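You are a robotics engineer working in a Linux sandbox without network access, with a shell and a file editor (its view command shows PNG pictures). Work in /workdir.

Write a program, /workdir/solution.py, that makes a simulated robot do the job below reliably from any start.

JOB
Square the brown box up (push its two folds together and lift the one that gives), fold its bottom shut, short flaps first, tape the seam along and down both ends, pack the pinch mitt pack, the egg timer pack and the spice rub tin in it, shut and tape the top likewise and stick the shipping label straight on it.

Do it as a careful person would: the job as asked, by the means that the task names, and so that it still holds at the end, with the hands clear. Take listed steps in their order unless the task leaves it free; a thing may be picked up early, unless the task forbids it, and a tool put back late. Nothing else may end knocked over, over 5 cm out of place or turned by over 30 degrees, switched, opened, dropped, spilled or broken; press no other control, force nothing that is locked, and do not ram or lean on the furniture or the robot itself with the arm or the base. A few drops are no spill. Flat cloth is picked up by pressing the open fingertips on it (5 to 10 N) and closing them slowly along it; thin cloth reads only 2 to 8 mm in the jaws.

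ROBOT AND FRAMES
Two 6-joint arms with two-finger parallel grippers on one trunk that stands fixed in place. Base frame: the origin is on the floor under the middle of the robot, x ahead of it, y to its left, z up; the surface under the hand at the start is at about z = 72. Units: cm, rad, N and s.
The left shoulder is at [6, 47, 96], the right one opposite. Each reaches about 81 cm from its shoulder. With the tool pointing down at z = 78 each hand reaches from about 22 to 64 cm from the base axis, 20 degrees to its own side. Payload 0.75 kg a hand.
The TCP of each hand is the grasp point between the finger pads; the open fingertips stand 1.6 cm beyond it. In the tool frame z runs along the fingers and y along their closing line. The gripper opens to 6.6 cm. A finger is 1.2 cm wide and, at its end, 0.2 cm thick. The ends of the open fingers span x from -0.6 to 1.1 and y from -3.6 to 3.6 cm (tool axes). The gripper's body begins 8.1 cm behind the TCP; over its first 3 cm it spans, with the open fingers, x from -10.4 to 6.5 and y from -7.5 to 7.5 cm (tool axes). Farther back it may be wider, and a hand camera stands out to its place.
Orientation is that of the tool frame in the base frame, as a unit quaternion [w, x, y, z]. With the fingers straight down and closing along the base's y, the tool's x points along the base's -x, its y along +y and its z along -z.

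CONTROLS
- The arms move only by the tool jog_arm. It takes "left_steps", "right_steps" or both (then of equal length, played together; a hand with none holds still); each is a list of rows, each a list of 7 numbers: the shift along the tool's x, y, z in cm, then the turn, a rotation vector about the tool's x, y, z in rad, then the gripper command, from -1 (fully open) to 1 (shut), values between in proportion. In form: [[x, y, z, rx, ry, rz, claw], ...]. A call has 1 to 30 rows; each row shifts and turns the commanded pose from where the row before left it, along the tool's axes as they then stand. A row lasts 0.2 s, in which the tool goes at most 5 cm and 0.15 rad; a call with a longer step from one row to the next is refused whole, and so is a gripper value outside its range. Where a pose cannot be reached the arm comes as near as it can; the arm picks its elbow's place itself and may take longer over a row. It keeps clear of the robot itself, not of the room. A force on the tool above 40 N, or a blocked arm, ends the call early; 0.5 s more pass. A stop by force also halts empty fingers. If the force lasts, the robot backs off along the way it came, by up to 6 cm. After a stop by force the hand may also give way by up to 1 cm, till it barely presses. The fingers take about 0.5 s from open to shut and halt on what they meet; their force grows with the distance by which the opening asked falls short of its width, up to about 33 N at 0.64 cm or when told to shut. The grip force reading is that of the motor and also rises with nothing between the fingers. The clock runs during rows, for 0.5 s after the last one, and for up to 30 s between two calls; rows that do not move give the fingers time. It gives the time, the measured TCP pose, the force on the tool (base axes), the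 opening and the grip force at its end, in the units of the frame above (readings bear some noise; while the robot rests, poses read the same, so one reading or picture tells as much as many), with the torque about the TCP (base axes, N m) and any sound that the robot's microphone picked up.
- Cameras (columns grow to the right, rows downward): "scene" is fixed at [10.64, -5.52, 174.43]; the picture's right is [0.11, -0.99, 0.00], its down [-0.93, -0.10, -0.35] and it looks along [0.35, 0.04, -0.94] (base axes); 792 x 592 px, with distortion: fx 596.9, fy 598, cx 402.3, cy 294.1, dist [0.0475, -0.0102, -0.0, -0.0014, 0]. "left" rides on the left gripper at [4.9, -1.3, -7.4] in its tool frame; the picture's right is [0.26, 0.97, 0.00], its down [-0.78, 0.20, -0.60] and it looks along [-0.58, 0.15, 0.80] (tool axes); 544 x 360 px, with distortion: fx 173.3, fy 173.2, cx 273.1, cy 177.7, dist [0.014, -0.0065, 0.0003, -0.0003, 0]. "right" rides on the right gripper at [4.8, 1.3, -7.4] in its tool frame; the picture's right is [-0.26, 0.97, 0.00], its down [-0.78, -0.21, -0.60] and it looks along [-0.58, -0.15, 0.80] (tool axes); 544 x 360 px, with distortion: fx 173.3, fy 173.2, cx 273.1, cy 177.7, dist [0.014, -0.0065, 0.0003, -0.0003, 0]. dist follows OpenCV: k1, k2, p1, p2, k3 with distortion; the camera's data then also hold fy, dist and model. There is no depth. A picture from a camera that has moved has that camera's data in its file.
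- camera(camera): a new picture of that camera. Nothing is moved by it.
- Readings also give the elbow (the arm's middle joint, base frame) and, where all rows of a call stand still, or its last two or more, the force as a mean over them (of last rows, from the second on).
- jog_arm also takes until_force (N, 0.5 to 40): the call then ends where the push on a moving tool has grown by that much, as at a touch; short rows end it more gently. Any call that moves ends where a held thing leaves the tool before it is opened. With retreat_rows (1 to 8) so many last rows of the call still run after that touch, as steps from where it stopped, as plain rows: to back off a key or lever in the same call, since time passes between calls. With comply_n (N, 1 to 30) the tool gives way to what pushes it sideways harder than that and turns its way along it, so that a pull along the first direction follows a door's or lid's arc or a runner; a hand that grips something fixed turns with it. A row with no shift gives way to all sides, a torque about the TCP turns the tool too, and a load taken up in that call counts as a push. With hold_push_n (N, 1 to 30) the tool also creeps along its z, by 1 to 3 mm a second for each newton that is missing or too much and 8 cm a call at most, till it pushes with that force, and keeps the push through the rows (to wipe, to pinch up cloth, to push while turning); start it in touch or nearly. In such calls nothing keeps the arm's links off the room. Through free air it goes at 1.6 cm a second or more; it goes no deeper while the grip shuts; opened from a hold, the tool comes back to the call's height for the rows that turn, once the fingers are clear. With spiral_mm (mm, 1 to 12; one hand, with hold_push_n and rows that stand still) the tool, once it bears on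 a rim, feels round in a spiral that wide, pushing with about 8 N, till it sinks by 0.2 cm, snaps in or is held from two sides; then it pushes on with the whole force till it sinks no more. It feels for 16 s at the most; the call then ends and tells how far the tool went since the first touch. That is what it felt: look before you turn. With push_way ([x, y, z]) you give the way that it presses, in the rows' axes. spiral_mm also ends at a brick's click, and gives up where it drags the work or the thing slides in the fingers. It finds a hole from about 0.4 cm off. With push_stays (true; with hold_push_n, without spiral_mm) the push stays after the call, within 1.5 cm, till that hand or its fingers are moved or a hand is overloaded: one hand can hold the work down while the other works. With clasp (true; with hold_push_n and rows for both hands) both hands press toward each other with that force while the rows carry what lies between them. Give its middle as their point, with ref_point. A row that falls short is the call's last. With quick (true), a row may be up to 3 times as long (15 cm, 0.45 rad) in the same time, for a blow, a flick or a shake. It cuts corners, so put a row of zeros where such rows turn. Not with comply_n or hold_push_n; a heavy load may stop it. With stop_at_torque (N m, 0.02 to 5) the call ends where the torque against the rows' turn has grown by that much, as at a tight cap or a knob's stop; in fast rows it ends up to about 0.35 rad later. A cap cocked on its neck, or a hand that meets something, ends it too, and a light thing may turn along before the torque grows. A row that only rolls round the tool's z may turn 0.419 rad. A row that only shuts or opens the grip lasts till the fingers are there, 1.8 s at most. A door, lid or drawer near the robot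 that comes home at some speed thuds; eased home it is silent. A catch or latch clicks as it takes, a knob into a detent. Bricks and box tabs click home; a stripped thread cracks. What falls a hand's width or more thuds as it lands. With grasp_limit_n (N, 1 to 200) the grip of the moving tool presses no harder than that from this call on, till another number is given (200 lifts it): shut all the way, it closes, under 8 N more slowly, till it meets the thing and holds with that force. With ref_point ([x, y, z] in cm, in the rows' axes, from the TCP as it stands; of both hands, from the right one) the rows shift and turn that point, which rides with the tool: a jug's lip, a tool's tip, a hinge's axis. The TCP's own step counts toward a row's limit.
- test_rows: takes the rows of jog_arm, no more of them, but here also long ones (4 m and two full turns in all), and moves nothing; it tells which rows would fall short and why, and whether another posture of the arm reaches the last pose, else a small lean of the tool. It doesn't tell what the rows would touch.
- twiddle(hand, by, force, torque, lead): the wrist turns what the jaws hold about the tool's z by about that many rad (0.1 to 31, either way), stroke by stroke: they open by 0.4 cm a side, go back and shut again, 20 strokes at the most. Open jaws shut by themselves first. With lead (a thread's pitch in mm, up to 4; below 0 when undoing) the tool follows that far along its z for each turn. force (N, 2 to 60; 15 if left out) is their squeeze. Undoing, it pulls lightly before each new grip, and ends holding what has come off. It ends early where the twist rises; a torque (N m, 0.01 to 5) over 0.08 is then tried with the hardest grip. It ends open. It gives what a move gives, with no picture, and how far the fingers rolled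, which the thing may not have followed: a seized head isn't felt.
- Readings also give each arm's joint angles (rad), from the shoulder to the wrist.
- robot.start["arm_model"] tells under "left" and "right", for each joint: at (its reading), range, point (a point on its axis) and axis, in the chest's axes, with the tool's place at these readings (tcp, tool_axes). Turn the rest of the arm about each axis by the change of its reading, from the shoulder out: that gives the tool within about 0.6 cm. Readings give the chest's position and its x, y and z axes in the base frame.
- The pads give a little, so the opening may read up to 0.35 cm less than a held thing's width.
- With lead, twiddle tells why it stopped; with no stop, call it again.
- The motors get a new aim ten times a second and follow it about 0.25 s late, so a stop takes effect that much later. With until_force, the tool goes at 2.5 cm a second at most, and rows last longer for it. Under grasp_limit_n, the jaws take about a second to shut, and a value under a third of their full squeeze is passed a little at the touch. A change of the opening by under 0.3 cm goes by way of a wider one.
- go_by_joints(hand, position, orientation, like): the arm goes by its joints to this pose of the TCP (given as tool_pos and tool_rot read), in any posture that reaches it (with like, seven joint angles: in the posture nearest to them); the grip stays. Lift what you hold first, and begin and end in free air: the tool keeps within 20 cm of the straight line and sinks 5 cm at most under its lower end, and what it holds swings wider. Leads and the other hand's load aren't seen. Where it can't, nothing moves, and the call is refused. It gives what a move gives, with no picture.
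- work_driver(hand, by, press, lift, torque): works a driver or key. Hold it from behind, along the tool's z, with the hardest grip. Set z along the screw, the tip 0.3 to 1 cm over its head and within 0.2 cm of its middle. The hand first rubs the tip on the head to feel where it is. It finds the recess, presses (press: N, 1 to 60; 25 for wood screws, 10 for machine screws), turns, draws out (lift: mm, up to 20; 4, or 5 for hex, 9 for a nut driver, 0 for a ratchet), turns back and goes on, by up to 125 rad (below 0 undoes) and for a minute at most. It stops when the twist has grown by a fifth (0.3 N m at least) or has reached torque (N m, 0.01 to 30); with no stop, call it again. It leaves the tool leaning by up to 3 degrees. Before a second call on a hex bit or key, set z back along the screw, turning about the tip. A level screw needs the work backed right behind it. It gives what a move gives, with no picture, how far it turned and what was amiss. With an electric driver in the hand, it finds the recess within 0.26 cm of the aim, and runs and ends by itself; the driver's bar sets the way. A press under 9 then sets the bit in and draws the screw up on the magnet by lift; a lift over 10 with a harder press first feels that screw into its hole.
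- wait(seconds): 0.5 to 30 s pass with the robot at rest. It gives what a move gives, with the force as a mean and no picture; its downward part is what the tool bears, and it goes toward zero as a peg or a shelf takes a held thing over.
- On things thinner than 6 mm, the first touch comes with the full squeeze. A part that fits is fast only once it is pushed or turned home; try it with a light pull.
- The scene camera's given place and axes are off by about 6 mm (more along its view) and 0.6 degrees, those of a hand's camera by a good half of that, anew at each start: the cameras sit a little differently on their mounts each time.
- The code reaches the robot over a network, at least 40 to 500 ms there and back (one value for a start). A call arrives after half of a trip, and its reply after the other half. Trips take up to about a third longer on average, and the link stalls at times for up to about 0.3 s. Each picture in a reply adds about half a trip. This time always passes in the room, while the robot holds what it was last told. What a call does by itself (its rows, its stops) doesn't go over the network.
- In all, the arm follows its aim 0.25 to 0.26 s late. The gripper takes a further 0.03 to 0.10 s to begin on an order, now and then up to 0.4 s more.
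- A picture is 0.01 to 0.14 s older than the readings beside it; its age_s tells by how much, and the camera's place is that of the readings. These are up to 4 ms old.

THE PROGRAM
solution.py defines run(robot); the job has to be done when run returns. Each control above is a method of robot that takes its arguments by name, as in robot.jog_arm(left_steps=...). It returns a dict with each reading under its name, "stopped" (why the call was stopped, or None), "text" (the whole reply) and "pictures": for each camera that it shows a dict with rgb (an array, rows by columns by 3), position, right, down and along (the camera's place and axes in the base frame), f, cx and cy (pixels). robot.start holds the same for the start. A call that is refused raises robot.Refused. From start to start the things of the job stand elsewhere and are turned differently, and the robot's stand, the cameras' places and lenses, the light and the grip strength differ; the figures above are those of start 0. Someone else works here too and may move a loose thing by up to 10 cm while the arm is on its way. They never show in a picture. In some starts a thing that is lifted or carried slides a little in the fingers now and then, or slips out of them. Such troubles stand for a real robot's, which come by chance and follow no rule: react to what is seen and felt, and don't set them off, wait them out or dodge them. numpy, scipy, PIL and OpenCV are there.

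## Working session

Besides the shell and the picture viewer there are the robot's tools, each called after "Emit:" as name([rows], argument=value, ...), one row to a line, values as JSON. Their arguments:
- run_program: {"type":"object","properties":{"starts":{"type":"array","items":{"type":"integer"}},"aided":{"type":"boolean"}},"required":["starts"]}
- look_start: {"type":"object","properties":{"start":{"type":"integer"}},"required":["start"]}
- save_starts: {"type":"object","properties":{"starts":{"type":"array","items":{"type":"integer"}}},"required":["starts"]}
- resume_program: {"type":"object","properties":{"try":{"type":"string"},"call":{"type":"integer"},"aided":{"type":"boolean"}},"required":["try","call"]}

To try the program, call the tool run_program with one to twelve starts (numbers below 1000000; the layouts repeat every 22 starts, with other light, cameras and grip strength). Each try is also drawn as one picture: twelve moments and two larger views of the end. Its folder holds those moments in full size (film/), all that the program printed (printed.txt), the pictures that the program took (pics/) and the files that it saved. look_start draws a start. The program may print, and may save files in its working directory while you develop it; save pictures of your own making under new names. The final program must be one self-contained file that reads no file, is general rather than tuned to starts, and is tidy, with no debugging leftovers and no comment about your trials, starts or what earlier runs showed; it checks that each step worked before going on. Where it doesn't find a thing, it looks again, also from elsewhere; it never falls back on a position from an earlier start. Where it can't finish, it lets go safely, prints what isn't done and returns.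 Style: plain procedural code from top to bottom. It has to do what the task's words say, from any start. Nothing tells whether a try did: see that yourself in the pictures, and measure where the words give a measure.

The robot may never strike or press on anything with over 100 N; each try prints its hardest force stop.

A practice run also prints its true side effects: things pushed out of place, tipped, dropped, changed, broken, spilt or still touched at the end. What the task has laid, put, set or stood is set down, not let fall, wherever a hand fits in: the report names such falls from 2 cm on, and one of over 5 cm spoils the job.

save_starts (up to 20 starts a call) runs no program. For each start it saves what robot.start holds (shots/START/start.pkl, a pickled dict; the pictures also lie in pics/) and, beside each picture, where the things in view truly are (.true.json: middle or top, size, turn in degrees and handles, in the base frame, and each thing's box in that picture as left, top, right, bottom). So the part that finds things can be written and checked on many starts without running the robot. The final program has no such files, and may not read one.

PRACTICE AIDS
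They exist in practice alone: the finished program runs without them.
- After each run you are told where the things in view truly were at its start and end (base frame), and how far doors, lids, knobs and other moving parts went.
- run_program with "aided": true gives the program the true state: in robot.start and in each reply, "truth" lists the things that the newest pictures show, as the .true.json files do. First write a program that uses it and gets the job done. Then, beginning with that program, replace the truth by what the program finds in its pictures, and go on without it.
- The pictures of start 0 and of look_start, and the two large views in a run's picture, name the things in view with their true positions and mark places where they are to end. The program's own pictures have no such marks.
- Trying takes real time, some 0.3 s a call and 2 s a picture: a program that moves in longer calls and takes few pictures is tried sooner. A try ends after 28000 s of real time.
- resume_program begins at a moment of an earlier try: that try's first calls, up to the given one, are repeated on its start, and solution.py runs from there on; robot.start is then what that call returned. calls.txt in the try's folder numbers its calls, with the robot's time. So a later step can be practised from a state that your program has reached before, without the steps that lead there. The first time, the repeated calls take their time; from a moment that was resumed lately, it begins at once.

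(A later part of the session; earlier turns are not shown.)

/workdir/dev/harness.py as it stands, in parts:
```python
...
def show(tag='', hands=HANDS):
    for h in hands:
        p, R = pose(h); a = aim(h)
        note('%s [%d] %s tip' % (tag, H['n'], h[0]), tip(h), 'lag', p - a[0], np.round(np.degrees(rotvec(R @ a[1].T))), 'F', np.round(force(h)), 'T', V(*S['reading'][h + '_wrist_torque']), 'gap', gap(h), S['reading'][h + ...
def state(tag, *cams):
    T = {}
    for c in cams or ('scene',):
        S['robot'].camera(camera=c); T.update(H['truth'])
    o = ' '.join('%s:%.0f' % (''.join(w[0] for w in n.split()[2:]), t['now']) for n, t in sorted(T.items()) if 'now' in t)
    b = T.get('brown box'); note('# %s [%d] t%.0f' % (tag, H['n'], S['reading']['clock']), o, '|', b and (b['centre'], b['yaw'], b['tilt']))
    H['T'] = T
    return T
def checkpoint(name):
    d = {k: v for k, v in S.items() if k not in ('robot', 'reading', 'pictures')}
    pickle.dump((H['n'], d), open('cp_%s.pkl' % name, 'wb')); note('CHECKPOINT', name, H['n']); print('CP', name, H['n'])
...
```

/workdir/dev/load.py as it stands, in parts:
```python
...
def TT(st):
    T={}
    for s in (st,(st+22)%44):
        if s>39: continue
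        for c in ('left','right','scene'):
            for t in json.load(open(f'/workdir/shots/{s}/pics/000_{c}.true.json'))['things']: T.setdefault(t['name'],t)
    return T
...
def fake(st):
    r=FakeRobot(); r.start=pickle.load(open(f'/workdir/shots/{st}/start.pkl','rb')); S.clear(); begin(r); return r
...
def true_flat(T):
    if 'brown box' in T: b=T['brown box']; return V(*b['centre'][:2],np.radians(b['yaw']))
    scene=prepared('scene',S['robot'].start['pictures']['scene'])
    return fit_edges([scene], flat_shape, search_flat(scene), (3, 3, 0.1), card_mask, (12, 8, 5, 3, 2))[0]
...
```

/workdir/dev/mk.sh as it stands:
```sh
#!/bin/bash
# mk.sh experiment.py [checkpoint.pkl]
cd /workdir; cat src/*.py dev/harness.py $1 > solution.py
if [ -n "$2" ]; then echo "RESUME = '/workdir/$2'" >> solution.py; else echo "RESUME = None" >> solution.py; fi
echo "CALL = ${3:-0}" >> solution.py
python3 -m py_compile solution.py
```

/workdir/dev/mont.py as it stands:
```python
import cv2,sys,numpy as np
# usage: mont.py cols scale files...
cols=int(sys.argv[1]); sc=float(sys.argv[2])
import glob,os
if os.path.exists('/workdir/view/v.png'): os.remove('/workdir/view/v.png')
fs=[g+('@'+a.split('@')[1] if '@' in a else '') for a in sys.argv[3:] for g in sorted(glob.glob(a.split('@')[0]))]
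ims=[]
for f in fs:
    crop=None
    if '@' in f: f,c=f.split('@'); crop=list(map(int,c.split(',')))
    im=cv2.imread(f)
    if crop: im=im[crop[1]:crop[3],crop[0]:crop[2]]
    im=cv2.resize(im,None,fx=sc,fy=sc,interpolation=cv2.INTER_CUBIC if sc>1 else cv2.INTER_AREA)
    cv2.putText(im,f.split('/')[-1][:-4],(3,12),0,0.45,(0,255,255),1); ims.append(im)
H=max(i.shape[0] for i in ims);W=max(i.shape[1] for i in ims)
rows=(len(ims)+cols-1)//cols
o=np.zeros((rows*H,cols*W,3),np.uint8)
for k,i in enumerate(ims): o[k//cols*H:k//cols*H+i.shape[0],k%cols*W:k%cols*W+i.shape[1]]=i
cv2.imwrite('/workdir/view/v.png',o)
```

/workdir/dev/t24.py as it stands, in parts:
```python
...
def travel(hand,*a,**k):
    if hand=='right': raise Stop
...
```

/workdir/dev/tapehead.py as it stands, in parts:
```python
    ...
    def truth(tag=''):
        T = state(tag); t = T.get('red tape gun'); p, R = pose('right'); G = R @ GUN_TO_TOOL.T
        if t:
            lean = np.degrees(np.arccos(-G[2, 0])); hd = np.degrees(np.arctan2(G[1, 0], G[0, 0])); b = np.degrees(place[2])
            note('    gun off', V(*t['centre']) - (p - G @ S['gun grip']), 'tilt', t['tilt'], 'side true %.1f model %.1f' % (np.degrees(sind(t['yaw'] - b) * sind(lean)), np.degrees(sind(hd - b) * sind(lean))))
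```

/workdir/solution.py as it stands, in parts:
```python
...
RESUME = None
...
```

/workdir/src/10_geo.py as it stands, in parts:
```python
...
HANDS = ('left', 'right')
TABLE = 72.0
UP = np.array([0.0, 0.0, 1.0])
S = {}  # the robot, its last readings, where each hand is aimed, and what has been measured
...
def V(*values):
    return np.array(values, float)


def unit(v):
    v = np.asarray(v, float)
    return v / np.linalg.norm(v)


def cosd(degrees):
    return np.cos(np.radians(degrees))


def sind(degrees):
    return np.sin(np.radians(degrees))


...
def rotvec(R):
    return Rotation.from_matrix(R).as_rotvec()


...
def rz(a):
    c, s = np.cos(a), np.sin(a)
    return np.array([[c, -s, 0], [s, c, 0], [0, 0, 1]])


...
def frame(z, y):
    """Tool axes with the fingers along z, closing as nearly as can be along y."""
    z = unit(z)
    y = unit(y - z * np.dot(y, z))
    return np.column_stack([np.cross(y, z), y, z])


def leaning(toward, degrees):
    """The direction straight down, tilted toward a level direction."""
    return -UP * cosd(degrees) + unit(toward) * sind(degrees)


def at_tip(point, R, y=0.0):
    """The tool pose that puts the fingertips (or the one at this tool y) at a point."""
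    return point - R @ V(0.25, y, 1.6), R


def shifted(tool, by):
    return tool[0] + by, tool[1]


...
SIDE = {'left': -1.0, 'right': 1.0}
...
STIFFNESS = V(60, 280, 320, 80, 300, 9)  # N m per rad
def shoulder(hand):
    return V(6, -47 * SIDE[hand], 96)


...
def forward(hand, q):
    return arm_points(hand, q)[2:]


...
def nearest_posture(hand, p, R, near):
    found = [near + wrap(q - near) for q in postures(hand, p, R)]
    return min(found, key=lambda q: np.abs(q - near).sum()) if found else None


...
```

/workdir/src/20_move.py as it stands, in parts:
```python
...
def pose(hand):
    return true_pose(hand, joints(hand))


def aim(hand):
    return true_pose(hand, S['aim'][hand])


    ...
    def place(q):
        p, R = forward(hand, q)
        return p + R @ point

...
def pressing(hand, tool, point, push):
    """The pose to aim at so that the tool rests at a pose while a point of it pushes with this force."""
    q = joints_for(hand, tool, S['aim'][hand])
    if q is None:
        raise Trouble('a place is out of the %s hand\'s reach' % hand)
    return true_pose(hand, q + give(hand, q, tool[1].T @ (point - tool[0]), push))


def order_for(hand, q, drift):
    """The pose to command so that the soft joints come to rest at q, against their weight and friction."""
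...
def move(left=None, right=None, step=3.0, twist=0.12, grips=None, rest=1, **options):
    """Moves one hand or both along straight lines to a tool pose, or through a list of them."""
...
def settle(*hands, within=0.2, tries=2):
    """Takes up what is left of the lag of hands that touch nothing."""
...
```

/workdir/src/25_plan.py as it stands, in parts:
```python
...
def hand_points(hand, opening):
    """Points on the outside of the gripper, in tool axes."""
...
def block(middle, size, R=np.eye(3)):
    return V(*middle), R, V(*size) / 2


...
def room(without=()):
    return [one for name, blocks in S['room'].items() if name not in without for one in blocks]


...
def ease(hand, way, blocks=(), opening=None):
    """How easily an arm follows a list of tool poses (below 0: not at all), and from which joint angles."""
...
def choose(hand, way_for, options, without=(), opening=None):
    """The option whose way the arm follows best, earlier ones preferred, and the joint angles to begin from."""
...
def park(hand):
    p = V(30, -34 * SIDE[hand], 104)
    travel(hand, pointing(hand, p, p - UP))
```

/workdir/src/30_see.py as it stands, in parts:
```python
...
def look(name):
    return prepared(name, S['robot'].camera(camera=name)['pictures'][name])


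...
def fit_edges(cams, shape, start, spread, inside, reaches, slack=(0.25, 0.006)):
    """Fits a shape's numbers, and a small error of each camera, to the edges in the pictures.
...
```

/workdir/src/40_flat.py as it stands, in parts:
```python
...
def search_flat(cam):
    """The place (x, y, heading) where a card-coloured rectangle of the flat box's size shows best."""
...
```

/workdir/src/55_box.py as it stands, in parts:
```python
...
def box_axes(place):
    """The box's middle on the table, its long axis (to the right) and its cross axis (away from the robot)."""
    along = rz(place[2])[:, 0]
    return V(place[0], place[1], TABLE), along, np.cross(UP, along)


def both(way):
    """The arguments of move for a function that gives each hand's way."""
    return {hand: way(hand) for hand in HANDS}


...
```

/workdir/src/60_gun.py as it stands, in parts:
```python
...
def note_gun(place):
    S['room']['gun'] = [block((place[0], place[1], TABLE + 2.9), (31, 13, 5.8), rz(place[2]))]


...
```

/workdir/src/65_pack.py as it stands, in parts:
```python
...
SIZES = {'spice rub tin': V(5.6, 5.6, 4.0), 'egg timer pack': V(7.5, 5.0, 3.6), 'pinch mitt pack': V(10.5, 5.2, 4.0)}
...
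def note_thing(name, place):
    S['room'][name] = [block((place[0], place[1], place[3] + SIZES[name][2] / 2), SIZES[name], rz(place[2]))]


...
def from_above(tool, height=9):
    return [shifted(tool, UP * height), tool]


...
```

View /workdir/view/v.png

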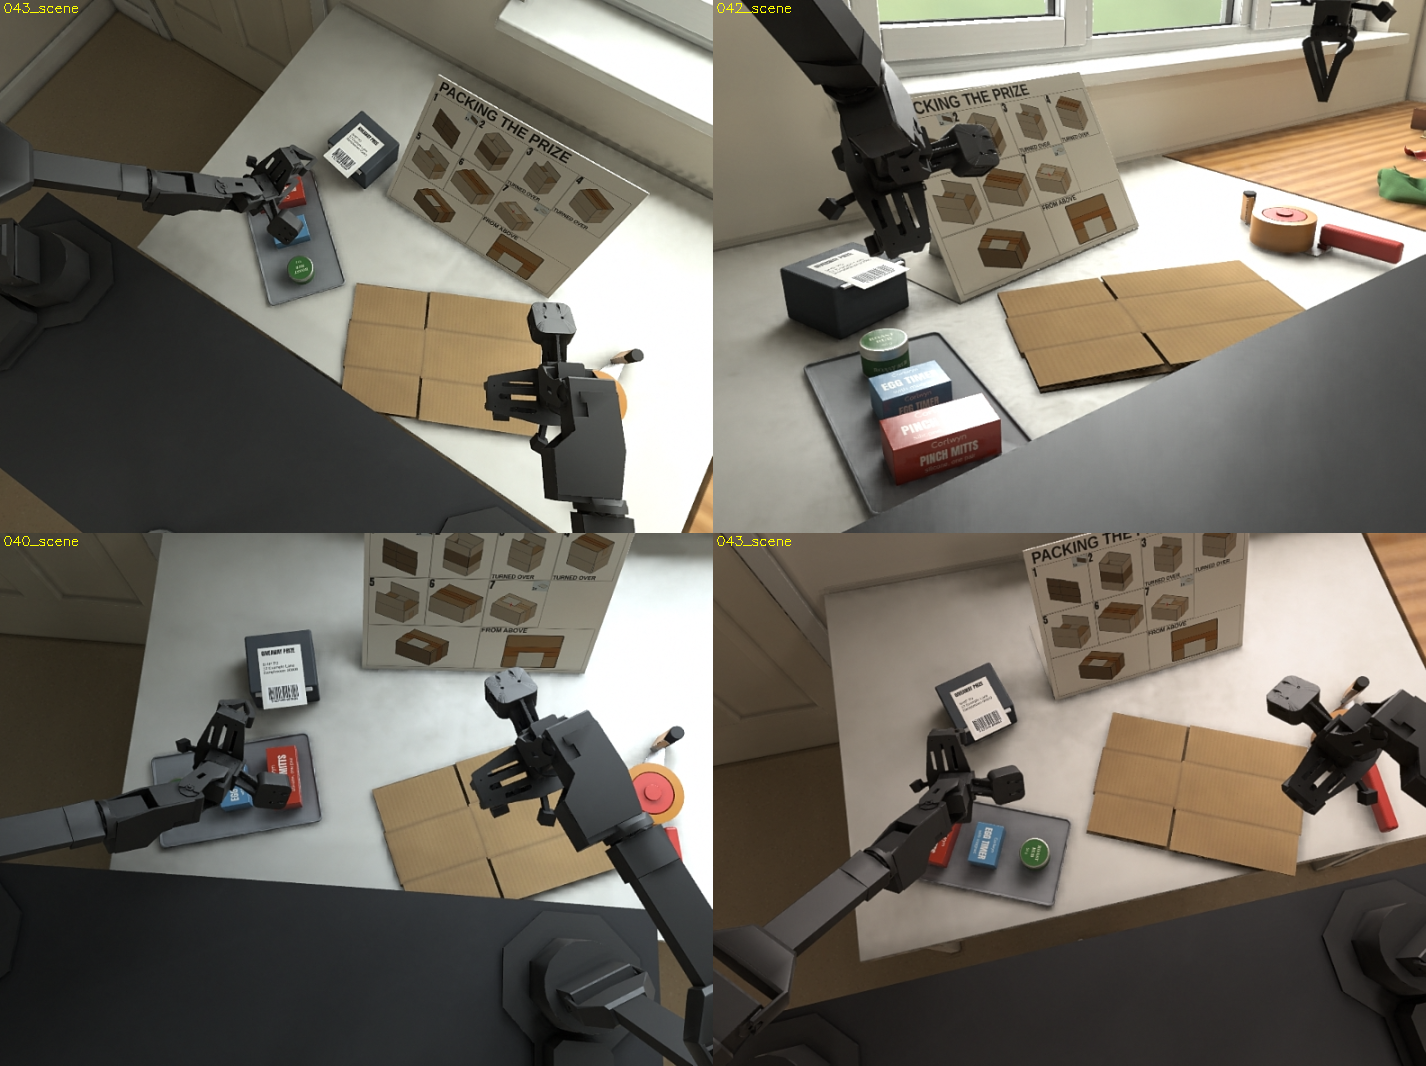

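```bash
cd /workdir
cat >> dev/harness.py <<'E'
def true_room(T):
    for n in SIZES:
        t = T[n]; note_thing(n, V(*t['centre'][:2], np.radians(t['yaw']), 72.4))
    t = T['prize tray']; S['room']['tray'] = [block(t['centre'], t['size'], rz(np.radians(t['yaw'])))]
    t = T['shipping label']; h = np.radians(t['yaw'] + 90); S['room']['feeder'] = [block(V(*t['centre']) + rz(h)[:, 0] * 2.6 - UP * 3.8, (11.8, 12, 7.5), rz(h))]
    if 'red tape gun' in T: t = T['red tape gun']; note_gun(V(*t['centre'][:2], np.radians(t['yaw'])))
E
cat > dev/t30.py <<'E'
exec(open('dev/load.py').read())
for st in (10,13,20,21):
    T=pickle.load(open(f'runs/072_start{st}/truth.pk','rb'))
    for n in ('brown box','prize tray','red tape gun','box leaflet','label feeder'):
        t=T.get(n); print(st,n,t and (t['centre'],t['yaw'],t['size'],t['tilt']))
    print(sorted(k for k in T if not k.startswith('brown')))
E
python3 dev/t30.py; python3 dev/mont.py 4 0.62 runs/072_start20/0[0-3]*_{left,right}.png
```

```text
10 brown box ([31.2, -16.4, 72.2], -64.0, [24.0, 10.1, 0.4], 0)
10 prize tray ([39.4, 18.0, 72.4], 140.0, [17.0, 29.0, 0.8], 0)
10 red tape gun ([39.9, -54.2, 74.9], 17.0, [30.7, 12.5, 5.8], 0)
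10 box leaflet ([67.7, -15.8, 85.3], -92.0, [42.0, 19.3, 26.5], 0)
10 label feeder ([63.8, 15.2, 75.7], -102.0, [12.0, 11.8, 7.5], 0)
['box leaflet', 'egg timer pack', 'label feeder', 'pinch mitt pack', 'prize tray', 'red tape gun', 'shipping label', 'spice rub tin']
13 brown box ([44.0, -11.8, 72.2], -112.0, [24.0, 10.1, 0.4], 0)
13 prize tray ([42.3, 16.8, 72.4], -98.0, [17.0, 29.0, 0.8], 0)
13 red tape gun ([44.2, -57.7, 74.9], 7.0, [30.7, 12.5, 5.8], 0)
13 box leaflet ([74.1, -19.5, 85.3], -81.0, [42.0, 19.3, 26.5], 0)
13 label feeder ([68.3, 12.8, 75.7], -74.0, [12.0, 11.8, 7.5], 0)
['box leaflet', 'egg timer pack', 'label feeder', 'pinch mitt pack', 'prize tray', 'red tape gun', 'shipping label', 'spice rub tin']
20 brown box ([28.3, -30.8, 72.2], -68.0, [24.0, 10.1, 0.4], 0)
20 prize tray ([34.5, 9.3, 72.4], 14.0, [17.0, 29.0, 0.8], 0)
20 red tape gun ([34.4, -64.6, 74.9], 7.0, [30.7, 12.5, 5.8], 0)
20 box leaflet None
20 label feeder ([56.3, 2.6, 75.7], -79.0, [12.0, 11.8, 7.5], 0)
['egg timer pack', 'label feeder', 'pinch mitt pack', 'prize tray', 'red tape gun', 'shipping label', 'spice rub tin']
21 brown box ([44.6, -20.9, 72.2], -115.0, [24.0, 10.1, 0.4], 0)
21 prize tray ([38.8, 14.1, 72.4], 156.0, [17.0, 29.0, 0.8], 0)
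21 red tape gun ([40.6, -58.7, 74.9], -3.0, [30.7, 12.5, 5.8], 0)
21 box leaflet ([78.1, -24.7, 85.3], -85.0, [42.0, 19.3, 26.5], 0)
21 label feeder ([66.9, 10.9, 75.7], -74.0, [12.0, 11.8, 7.5], 0)
['box leaflet', 'egg timer pack', 'label feeder', 'pinch mitt pack', 'prize tray', 'red tape gun', 'shipping label', 'spice rub tin']
```

View /workdir/view/v.png

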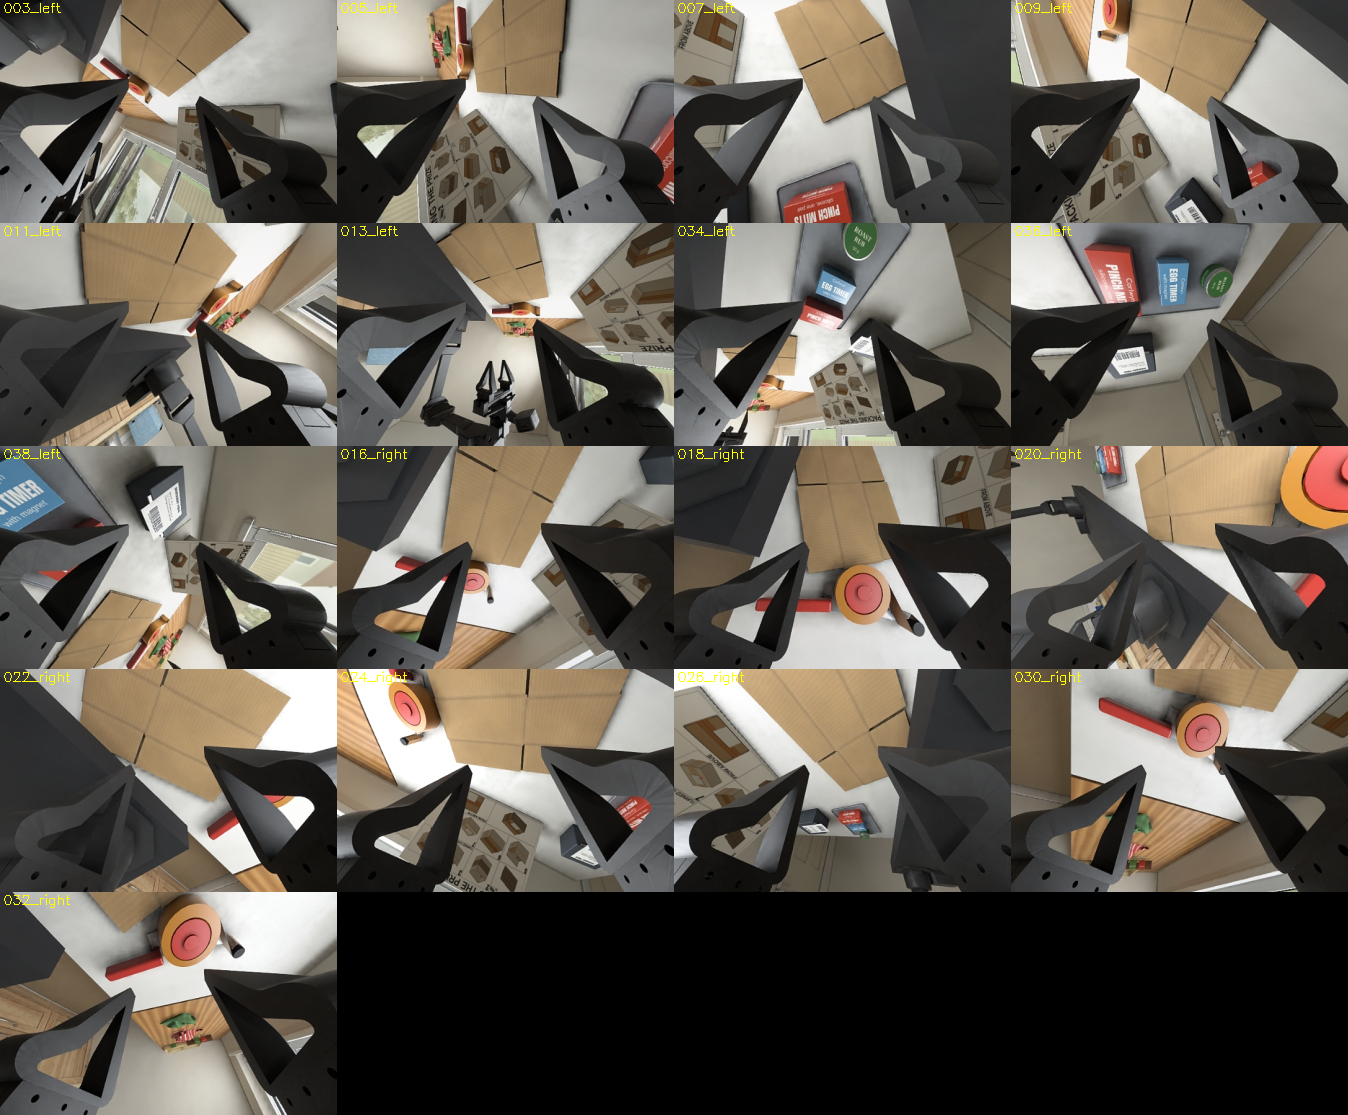

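```bash
cd /workdir && cat > dev/t30.py <<'E'
exec(open('dev/load.py').read())
fake(3); rows=[]
for r in ('068','064','063','061','070','043'):
    for h,qs,q,F,T in pickle.load(open(f'runs/{r}_start3/data.pkl','rb')):
        if qs is None: continue
        p,R=forward(h,q)
        tau=V(*[((forward(h,q+1e-3*e)[0]-p)@F/100+rotvec(forward(h,q+1e-3*e)[1]@R.T)@T)/1e-3 for e in np.eye(6)])
        S['bias'][h]=-tau/STIFFNESS
        o=order_for(h,q,np.zeros(6)); ps,Rs=forward(h,qs)
        rows.append(np.r_[o[0]-ps,np.degrees(rotvec(o[1]@Rs.T)),np.linalg.norm(ps-p)])
rows=np.array(rows); print(len(rows),rows.mean(0),rows.std(0)); b=rows[rows[:,6]>2]; print(len(b),b.mean(0),b.std(0))
E
python3 dev/t30.py
```

```text
310 [ 0.18  0.02  0.37 -0.07 -0.26  0.14  1.1 ] [0.87 0.68 0.59 0.78 0.67 1.38 0.74]
37 [-0.6   0.15 -0.08 -0.06  0.06  0.3   2.64] [1.18 1.   0.57 0.65 0.6  1.88 0.56]
```

```bash
cd /workdir && cat > dev/t30.py <<'E'
exec(open('dev/load.py').read())
fake(3); D=[]
for r in ('068','064','063','061','070','043'):
    for h,qs,q,F,T in pickle.load(open(f'runs/{r}_start3/data.pkl','rb')):
        if qs is None: continue
        p,R=forward(h,q)
        tau=V(*[((forward(h,q+1e-3*e)[0]-p)@F/100+rotvec(forward(h,q+1e-3*e)[1]@R.T)@T)/1e-3 for e in np.eye(6)])
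        S['bias'][h]=np.zeros(6); sag=nearest_posture(h,*order_for(h,q,np.zeros(6)),q)
        if sag is not None: D.append((qs-q,tau,sag-q))
D=np.array(D)
for j in range(6):
    A=np.c_[-D[:,1,j],D[:,2,j]]; y=D[:,0,j]; w=np.ones(len(y))
    for _ in range(10):
        c=np.linalg.lstsq(A*w[:,None],y*w,rcond=None)[0]; e=y-A@c; w=1/np.sqrt(1+(e/0.003)**2)
    print(j,'K',1/c[0],'sag',c[1],'res deg',np.degrees(np.median(np.abs(e))),np.degrees(e.std()),np.degrees(y.std()))
E
python3 dev/t30.py
```

```text
0 K 15546.36961397422 sag 0.0 res deg 0.19516746145092326 0.6096087331942668 0.6111480128095008
1 K 220.62491974817243 sag 0.6541616586476494 res deg 0.3271365588556008 0.5227460831164034 0.8442855011985773
2 K 467.9037665616595 sag 0.7183591270929582 res deg 0.32045510655141135 0.5405515628757125 0.65142015359484
3 K 486.6810165883276 sag 2.1981648682274177 res deg 0.24343498781144926 0.4484599030049713 0.4829562758115114
4 K 2269.983595233916 sag -0.2739155834897967 res deg 0.285225033398408 0.4231911299449819 0.42728372492707883
5 K 11.83621809515919 sag 1.1966600092215315e-17 res deg 0.35345338638074153 0.6182288909953787 1.2148318426663682
```

```bash
cd /workdir && cat >> dev/t30.py <<'E'
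i=np.argsort(-np.abs(D[:,0,0]))[:14]
print(np.c_[np.degrees(D[i,0,0]),D[i,1,0],np.degrees(D[i,0,3]),D[i,1,3],np.degrees(D[i,0,1]),D[i,1,1]])
E
python3 dev/t30.py | tail -14
```

```text
[[-2.35  2.25 -0.66  0.22  0.1  -0.91]
 [ 2.22 -4.23  0.52 -0.29 -1.75  3.43]
 [-2.    2.21 -0.05 -0.01  0.14 -1.47]
 [ 1.96 -3.34  0.21 -1.95 -2.8   7.84]
 [ 1.95 -1.47  0.09 -0.15  0.42 -4.06]
 [-1.88  2.39 -0.32 -1.1  -1.92  3.64]
 [ 1.78 -1.24  0.49 -0.04  0.39 -3.61]
 [-1.78  1.98 -0.24 -0.8  -1.15  5.66]
 [ 1.76 -1.27  1.   -0.13 -0.01 -3.41]
 [ 1.75 -0.87 -0.54 -0.91  0.32 -0.69]
 [-1.75  2.56  0.33 -1.08 -0.96 -1.41]
 [ 1.69 -0.88  0.22 -0.05 -0.06 -3.75]
 [ 1.64 -1.38 -0.21 -1.05 -0.39  0.89]
 [ 1.61 -1.54  0.62 -1.42 -1.12  2.91]]
```

```bash
cd /workdir && cat > src/50_square.py <<'E'


# ---------------------------------------------------------------- squaring the box up
# The flat box's place is the middle of its lower long wall, and the heading from its left fold to its right one.

TIP_CORNERS = V(*[(x, y, 1.6) for x in (-0.35, 0.85) for y in (-0.2, 0.2)])


def from_shoulder(hand, point, lean, roll=0):
    """Tool axes that lean from the hand's shoulder toward a point."""
    toward = unit((point - shoulder(hand)) * V(1, 1, 0))
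    return frame(leaning(toward, lean), np.cross(UP, toward)) @ rz(np.radians(roll))


def drag_flat(place, goal):
    """Presses on the flat box with both hands and drags it to another place."""
    def way(hand, style):
        side, lean, roll = style
        spots = []
        for k in range(7):
            middle, along, across = box_axes(place + (goal - place) * k / 6)
            spots.append(middle + along * (1 + 10 * SIDE[hand]) + across * side + UP * (1.4 + 0.2 * SIDE[hand]))
        R = from_shoulder(hand, spots[3], lean, roll)
        return [at_tip(spot, R) for spot in [spots[0] + UP * 5] + spots + [spots[-1] + UP * 5]]

    ways = {}
    for hand in HANDS:
        styles = [(side, lean, roll) for side in (0, 4, -4, 9, -9) for lean in (25, 35, 45, 12) for roll in (0, 60, -60)]
        style, q = choose(hand, lambda style: way(hand, style), styles, ['table', 'box'], 0)
        ways[hand] = way(hand, style)
        travel(hand, q, 0)
    move(**both(lambda hand: shifted(ways[hand][1], UP * 0.8)), step=1.5)
    settle(*HANDS)
    pull = {hand: unit(way[-2][0] - way[1][0]) for hand, way in ways.items()}

    def pressed(hand, tool, drag):
        return pressing(hand, tool, tool[0] + tool[1][:, 2] * 1.6, pull[hand] * drag - UP * 6)

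    move(**both(lambda hand: pressed(hand, ways[hand][1], 0)), step=0.5)
    show('pressed')
    note(move(**both(lambda hand: [pressed(hand, tool, 3) for tool in ways[hand][1:-1]]), step=0.8, rest=2))
    show('dragged')
    move(**both(lambda hand: [ways[hand][-2], ways[hand][-1]]), step=1)


def fold_axes(hand, place, style):
    lean, azimuth, roll = style[:3]
    toward = rz(place[2] + np.radians(azimuth))[:, 0] * -SIDE[hand]
    return frame(leaning(toward, lean), np.cross(UP, toward)) @ rz(np.radians(roll))


def at_fold(hand, place, style, x, z):
    """The shut hand with the corner of its fingertips that is foremost toward the box at a point."""
    middle, along, across = box_axes(place)
    R = fold_axes(hand, place, style)
    corners = TIP_CORNERS @ R.T
    return middle + along * x + across * style[3] + UP * z - corners[(corners @ along * SIDE[hand]).argmin()], R


def corner_height(hand, place, style):
    """How far the foremost corner of the fingertips is above their lowest."""
    p, R = at_fold(hand, place, style, 0, 0)
    return TABLE - (TIP_CORNERS @ R.T + p)[:, 2].min()


def fold_style(hand, place):
    """The best way to set a hand against its fold, and how steep a wall may rise beside it."""
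    middle, along, across = box_axes(place)
    x, most = (-12, 93) if hand == 'left' else (28, 92)
    blocks, best = room(['table', 'box']), (-np.inf, None, 0)
    for style in itertools.product((22, 30, 38, 44, 12), (0, 20, -20, 40, -40), range(0, 360, 30), (0, 3, -3)):
        height = corner_height(hand, place, style)
        tool = at_fold(hand, place, style, x + 1.2 * SIDE[hand], height)
        body = (hand_points(hand, 0) @ tool[1].T + tool[0] - middle)[hand_points(hand, 0)[:, 2] < 0]
        inward = 1.2 + (x - body @ along) * SIDE[hand]
        steepest = np.degrees(np.arctan2(body[:, 2], inward))[np.hypot(inward, body[:, 2]) < 17.5].min()
        merit = min(steepest, most) - 0.04 * abs(style[1]) - 0.6 * abs(style[3])
        if height > 0.5 or body[:, 2].min() < 1.5 or merit <= best[0]:
            continue
        way = from_above(tool, 6) if hand == 'left' else [tool] + [at_fold(hand, place, style, *ridge(a)) for a in range(10, 136, 25)]
        score = ease(hand, way, blocks, 0)[0]
        merit -= 15 * max(0, 0.7 - score)
        if score > 0.25 and merit > best[0]:
            best = merit, style, steepest
    note('   fold style', hand, best)
    return best[1:]


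def ridge(angle):
    """Where the right fold is, along the box and above the table, when the end walls stand at this angle."""
    return 12 + 16 * cosd(angle), 0.4 + 16 * sind(angle)
E
sed -i '1i import itertools\n' src/10_geo.py
cat > dev/t30.py <<'E'
exec(open('dev/load.py').read())
def note(*a): print(*a)
for st,f in ((3,None),(18,None),(8,None),(12,None),(20,V(38,-23,-1.55))):
    fake(st); T=TT(st); true_room(T); f=true_flat(T) if f is None else f
    if st==3: note_gun(V(42.2,-50.3,-0.12))
    for h in HANDS:
        t=time.time(); fold_style(h,f); print(time.time()-t)
E
python3 dev/t30.py
```

```text
   fold style left (np.float64(91.8793651333319), (44, 0, 270, 0), np.float64(96.87864843666408))
0.36159729957580566
   fold style right (np.float64(84.58910137589943), (22, 0, 210, 3), np.float64(86.55592666822973))
1.0279076099395752
   fold style left (np.float64(79.98190370459756), (30, -20, 120, -3), np.float64(89.31420311833267))
0.6850149631500244
   fold style right (92.0, (44, 0, 90, 0), np.float64(96.87864843666408))
0.2655191421508789
   fold style left (np.float64(84.75111180476303), (22, 0, 150, 0), np.float64(86.55592666822976))
0.3092937469482422
   fold style right (92.0, (44, 0, 90, 0), np.float64(96.87864843666408))
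0.3539450168609619
   fold style left (np.float64(88.51420311833267), (30, -20, 120, 0), np.float64(89.31420311833267))
0.4194791316986084
   fold style right (92.0, (44, 0, 90, 0), np.float64(96.8786484366641))
0.4180257320404053
   fold style left (np.float64(80.79774785403467), (22, 0, 150, -3), np.float64(86.55592666822977))
0.6201062202453613
   fold style right (92.0, (44, 0, 90, 0), np.float64(96.8786484366641))
0.42560911178588867
```

```bash
cd /workdir && python3 - <<'E'
s=open('src/50_square.py').read()
i=s.index('def fold_style')
s=s[:i]+'''def ridge(angle):
    """Where the right fold is, along the box and above the table, when the end walls stand at this angle."""
    return 12 + 16 * cosd(angle), 0.4 + 16 * sind(angle)


def anchor_style(place):
    """The best way to set the left hand against its fold, and how steeply the wall may then rise beside it."""
    middle, along, _ = box_axes(place)
    blocks, best, body = room(['table', 'box']), (-np.inf, None, 0), hand_points('left', 0)
    for style in itertools.product((22, 30, 38, 44), (0, 20, -20, 40, -40), range(0, 360, 30), (0, 3, -3)):
        height = corner_height('left', place, style)
        tool = at_fold('left', place, style, -13.2, height)
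        points = body[body[:, 2] < 0] @ tool[1].T + tool[0] - middle
        inward, up = points @ along + 13.2, points[:, 2]
        steepest = np.degrees(np.arctan2(up, inward))[np.hypot(inward, up) < 17.5].min()
        merit = min(steepest, 93) - 0.04 * abs(style[1]) - 0.6 * abs(style[3])
        if height < 0.5 and up.min() > 1.5 and merit > best[0]:
            score = ease('left', from_above(tool, 6), blocks, 0)[0]
            if score > 0.25:
                best = max(best, (merit - 15 * max(0, 0.7 - score), style, steepest), key=lambda entry: entry[0])
    note('   anchor', best)
    return best[1:]


def square_up(place):
    """Pushes the two folds together, lifts the right one, and bends the walls past upright so that they stay up."""
    middle, along, across = box_axes(place)
    styles = {}
    styles['left'], steepest = anchor_style(place)

    def fold_tool(hand, x, z):
        return at_fold(hand, place, styles[hand], x, z)

    def lifting_way(style):
        return from_above(at_fold('right', place, style, 29.2, 0.6), 7) + [at_fold('right', place, style, *ridge(a)) for a in range(10, 136, 25)]

    options = [(lean, 0, roll, side) for lean in (22, 12, 2) for roll in (0, 180) for side in (0, -3, 3)]
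    styles['right'], q = choose('right', lifting_way, options, ['table', 'box'], 0)
    low = {hand: corner_height(hand, place, styles[hand]) for hand in HANDS}
    outside = {'left': -13.2, 'right': 29.2}
    travel('right', q, 0)
    travel('left', ease('left', from_above(fold_tool('left', -13.2, low['left']), 6), room(['table', 'box']), 0)[1], 0)
    move(**both(lambda hand: fold_tool(hand, outside[hand], low[hand] + 1.5)), step=1.5)
    settle(*HANDS)
    move(**both(lambda hand: fold_tool(hand, outside[hand], low[hand] - 0.4)), step=0.4, rest=2)
    show('touch')
    table = {hand: (TIP_CORNERS @ pose(hand)[1].T + pose(hand)[0])[:, 2].min() - TABLE for hand in HANDS}
    note(table, low)
    level = {'left': table['left'] + low['left'] + 0.12, 'right': table['right'] + 0.95}
    move(**both(lambda hand: fold_tool(hand, outside[hand], level[hand])), step=0.4, rest=2)
    settle(*HANDS, within=0.1)
    show('hover')
    move(left=fold_tool('left', -12.1, level['left']), right=fold_tool('right', 27.6, level['right']), step=0.3)
    th('near')
    move(right=[fold_tool('right', 26, level['right']), fold_tool('right', 25.2, 5)], step=0.4)
    th('lift')
    S['sq'] = styles, level, steepest; checkpoint('lift')
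    inward = (aim('right')[1].T @ -along).tolist()
    note(move(right=aim('right'), rest=20, hold_push_n=13, push_way=inward)); th('push')
    note(move(right=shifted(aim('right'), UP * 9), step=0.35, rest=2, hold_push_n=13, push_way=inward)); th('rise')
    checkpoint('risen')
'''
open('src/50_square.py','w').write(s)
E
cat >> dev/harness.py <<'E'
def th(tag):
    T = state(tag); show(tag)
E
cat > dev/e42.py <<'E'
def experiment():
    true_room(pickle.load(open(RESUME.replace('cp_survey.pkl', 'truth.pk'), 'rb')))
    S['room']['leaflet'] = [block((76, -20, 85), (30, 70, 28))]
    goal = V(39, -21, np.radians(-90))
    state('start')
    drag_flat(S['flat'], goal); park('right'); T = state('dragged')
    scene = look('scene'); flat = fit_edges([scene], flat_shape, search_flat(scene), (3, 3, 0.1), card_mask, (12, 8, 5, 3, 2), (0.05, 0.001))[0]; note(flat, np.degrees(flat[2]))
    S['flat'] = flat; checkpoint('flat')
    square_up(flat)
E
dev/mk.sh dev/e42.py runs/072_start21/cp_survey.pkl
```

```text
(no output)
```

Emit:
resume_program(try="072_start21", call=31, aided=true)

```text
start 21: the program ran to its end; ended at 125 s after 33 calls; force stops 0; side effects: parcel is still touched; picture: runs/073_start21/film.png
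truly, at the start (base frame, cm): brown box middle [44.6, -20.9, 72.2], turned -115.0 degrees; pinch mitt pack middle [42.4, 22.3, 74.4], turned 152.0 degrees; brown box inside top [40.6, -19.0, 80.3], turned -115.0 degrees; egg timer pack middle [38.8, 14.1, 74.2], turned 156.0 degrees; spice rub tin middle [35.0, 5.7, 74.4], turned 156.0 degrees; shipping label middle [64.4, 10.2, 79.5], turned -74.0 degrees; prize tray middle [38.8, 14.1, 72.4], turned 156.0 degrees; brown box left wall middle [46.3, -17.2, 72.8], turned to 2.0 degrees (shut 90.0, open 0.0); brown box front bottom flap middle [36.3, -17.0, 72.2], turned to 0.0 degrees (shut 90.0, open 0.0); brown box left bottom flap middle [38.4, -13.6, 72.8], turned to 0.0 degrees (shut 90.0, open 0.0); brown box back wall middle [37.9, -35.4, 73.1], turned to 178.0 degrees (shut 90.0, open 0.0); brown box front top flap middle [52.9, -24.7, 72.2], turned to 0.0 degrees (shut 90.0, open 0.0); brown box left top flap middle [54.2, -20.9, 72.8], turned to 0.0 degrees (shut 90.0, open 0.0); brown box back bottom flap middle [29.6, -31.5, 73.1], turned to 0.0 degrees (shut 90.0, open 0.0); brown box back top flap middle [46.2, -39.2, 73.1], turned to 0.0 degrees (shut 90.0, open 0.0); label feeder middle [66.9, 10.9, 75.7], turned -74.0 degrees
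truly, at the end (base frame, cm): brown box middle [38.8, -19.6, 72.2], turned -91.0 degrees; pinch mitt pack middle [42.4, 22.3, 74.4], turned 152.0 degrees; brown box inside top [34.4, -19.5, 80.3], turned -91.0 degrees; egg timer pack middle [38.8, 14.1, 74.2], turned 156.0 degrees; spice rub tin middle [35.0, 5.7, 74.4], turned 156.0 degrees; shipping label middle [64.4, 10.2, 79.5], turned -74.0 degrees; brown box left wall middle [38.9, -15.6, 72.8], turned to 2.0 degrees (shut 90.0, open 0.0); brown box left top flap middle [47.6, -15.8, 72.8], turned to 0.0 degrees (shut 90.0, open 0.0); brown box left bottom flap middle [30.1, -15.4, 72.8], turned to 0.3 degrees (shut 90.0, open 0.0); brown box front top flap middle [47.9, -19.8, 72.2], turned to 0.0 degrees (shut 90.0, open 0.0); brown box back wall middle [38.5, -35.6, 73.1], turned to 178.0 degrees (shut 90.0, open 0.0); brown box back top flap middle [47.7, -35.8, 73.1], turned to 0.0 degrees (shut 90.0, open 0.0); brown box front bottom flap middle [29.7, -19.4, 72.2], turned to 0.0 degrees (shut 90.0, open 0.0); prize tray middle [38.8, 14.1, 72.4], turned 156.0 degrees; brown box back bottom flap middle [29.4, -35.4, 73.1], turned to 0.1 degrees (shut 90.0, open 0.0); label feeder middle [66.9, 10.9, 75.7], turned -74.0 degrees
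truly, parts that move: brown box left wall turns from 90 (shut) to 0 (open) degrees: 2 at the start, 2 to 2 on the way, 2 at the end; brown box front bottom flap turns from 90 (shut) to 0 (open) degrees: 0 at the start, 0 to 0 on the way, 0 at the end; brown box left bottom flap turns from 90 (shut) to 0 (open) degrees: 0 at the start, 0 to 0.4 on the way, 0.3 at the end; brown box back wall turns from 90 (shut) to 0 (open) degrees: 178 at the start, 178 to 178 on the way, 178 at the end; brown box front top flap turns from 90 (shut) to 0 (open) degrees: 0 at the start, 0 to 0.1 on the way, 0 at the end; brown box left top flap turns from 90 (shut) to 0 (open) degrees: 0 at the start, 0 to 0 on the way, 0 at the end; brown box back bottom flap turns from 90 (shut) to 0 (open) degrees: 0 at the start, 0 to 0.1 on the way, 0.1 at the end; brown box back top flap turns from 90 (shut) to 0 (open) degrees: 0 at the start, 0 to 0 on the way, 0 at the end
CP flat 47
CP lift 60
CP risen 64
```

```bash
cd /workdir && dev/LS
```

```text
runs/073_start21
# start [32] t58 bw:178 lw:2 | ([44.6, -20.9, 72.2], -115.0, 0)
 choose left ((0.48025298236930897), (-9, 25, -60))
 choose right ((0.9984524146352246), (0, 45, 0))
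pressed [40] l tip [40.58 -9.37 72.99] lag [ 0.22 -0.21 0.97] [-1. -0. 0.] F [ 4. -4. 12.] gap 0.01 17.1
pressed [40] r tip [ 40.21 -31.74 73.5 ] lag [ 0.21 -0.02 0.3 ] [ 0. -0. -0.] F [-6. -4. 14.] gap 0.0 17.8
None
dragged [41] l tip [ 28.87 -12.18 72.99] lag [ 0.95 -0.01 0.92] [-1. -1. 1.] F [ 8. -17. -4.] gap 0.01 17.8
dragged [41] r tip [ 38.68 -32.05 73.57] lag [0.26 0.15 0.51] [ 1. -1. -0.] F [ 5. 2. -2.] gap 0.0 17.8
# dragged [46] t87 bw:178 lw:2 | ([38.6, -19.8, 72.2], -90.0, 0)
[ 38.99 -20.5 -1.58] -90.67751818890393
CHECKPOINT flat 47
 anchor ((88.70697475442618), (44, 0, 270, 3), np.float64(96.87864843666408))
 choose right ((0.09758079630855249), (2, 0, 180, 3))
touch [53] l tip [41.9 -7.21 72.15] lag [ 0.34 -0.02 0.41] [-0. -0. 0.] F [-9. 12. 10.] gap 0.01 17.9
touch [53] r tip [ 41.93 -50.19 71.76] lag [0.1 0.14 0.13] [0. 0. 0.] F [-9. 0. 10.] gap 0.0 17.1
{'left': (0.0036200353231663485), 'right': np.float64(-0.26713813562599853)} {'left': np.float64(0.2778633481835868), 'right': np.float64(0.04187939604300084)}
hover [56] l tip [41.36 -7.28 72.2 ] lag [-0.17 -0.1 -0.06] [ 0. 0. -0.] F [-12. 12. 8.] gap 0.01 16.9
hover [56] r tip [ 42.11 -50.43 72.73] lag [ 0.27 -0.09 0.07] [ 0. -0. -0.] F [-4. 1. 4.] gap 0.0 16.8
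# near [58] t108 bw:178 lw:2 | ([38.5, -19.5, 72.2], -90.0, 0)
near [58] l tip [41.6 -8.14 72.18] lag [ 0.07 0.14 -0.08] [ 0. 0. -0.] F [-12. 12. 8.] gap 0.01 17.6
near [58] r tip [ 41.87 -48.88 72.57] lag [ 0.02 -0.15 -0.09] [ 0. 0. -0.] F [ 5. -2. -6.] gap 0.0 17.4
# lift [60] t112 bw:178 lw:2 | ([38.8, -19.5, 72.2], -91.0, 0)
lift [60] l tip [41.85 -8. 72.19] lag [ 0.31 0.28 -0.07] [0. 0. 0.] F [-8. 10. 7.] gap 0.01 18.1
lift [60] r tip [ 42.22 -46.44 77.08] lag [ 0.33 -0.1 0.1 ] [-0. -0. -0.] F [ 5. 0. -5.] gap 0.0 17.7
CHECKPOINT lift 60
None
# push [62] t118 bw:178 lw:2 | ([38.8, -19.6, 72.2], -91.0, 0)
push [62] l tip [41.62 -8.23 72.18] lag [ 0.09 0.06 -0.08] [ 0. 0. -0.] F [-8. 9. 6.] gap 0.01 17.9
push [62] r tip [ 43.16 -38.54 77.97] lag [1.24 7.79 0.99] [ 0. -2. -0.] F [-5. -1. -1.] gap 0.0 17.2
None
# rise [64] t125 bw:178 lw:2 | ([38.8, -19.6, 72.2], -91.0, 0)
rise [64] l tip [41.63 -8.26 72.18] lag [ 0.1 0.03 -0.08] [ 0. 0. -0.] F [-5. 7. 5.] gap 0.01 17.3
rise [64] r tip [ 43.59 -30.56 86.32] lag [ 1.68 15.79 0.34] [-1. -1. -0.] F [ 1. 0. -7.] gap 0.0 17.5
CHECKPOINT risen 64
```

```bash
cd /workdir
dev/mk.sh dev/e41.py
```

```text
(no output)
```

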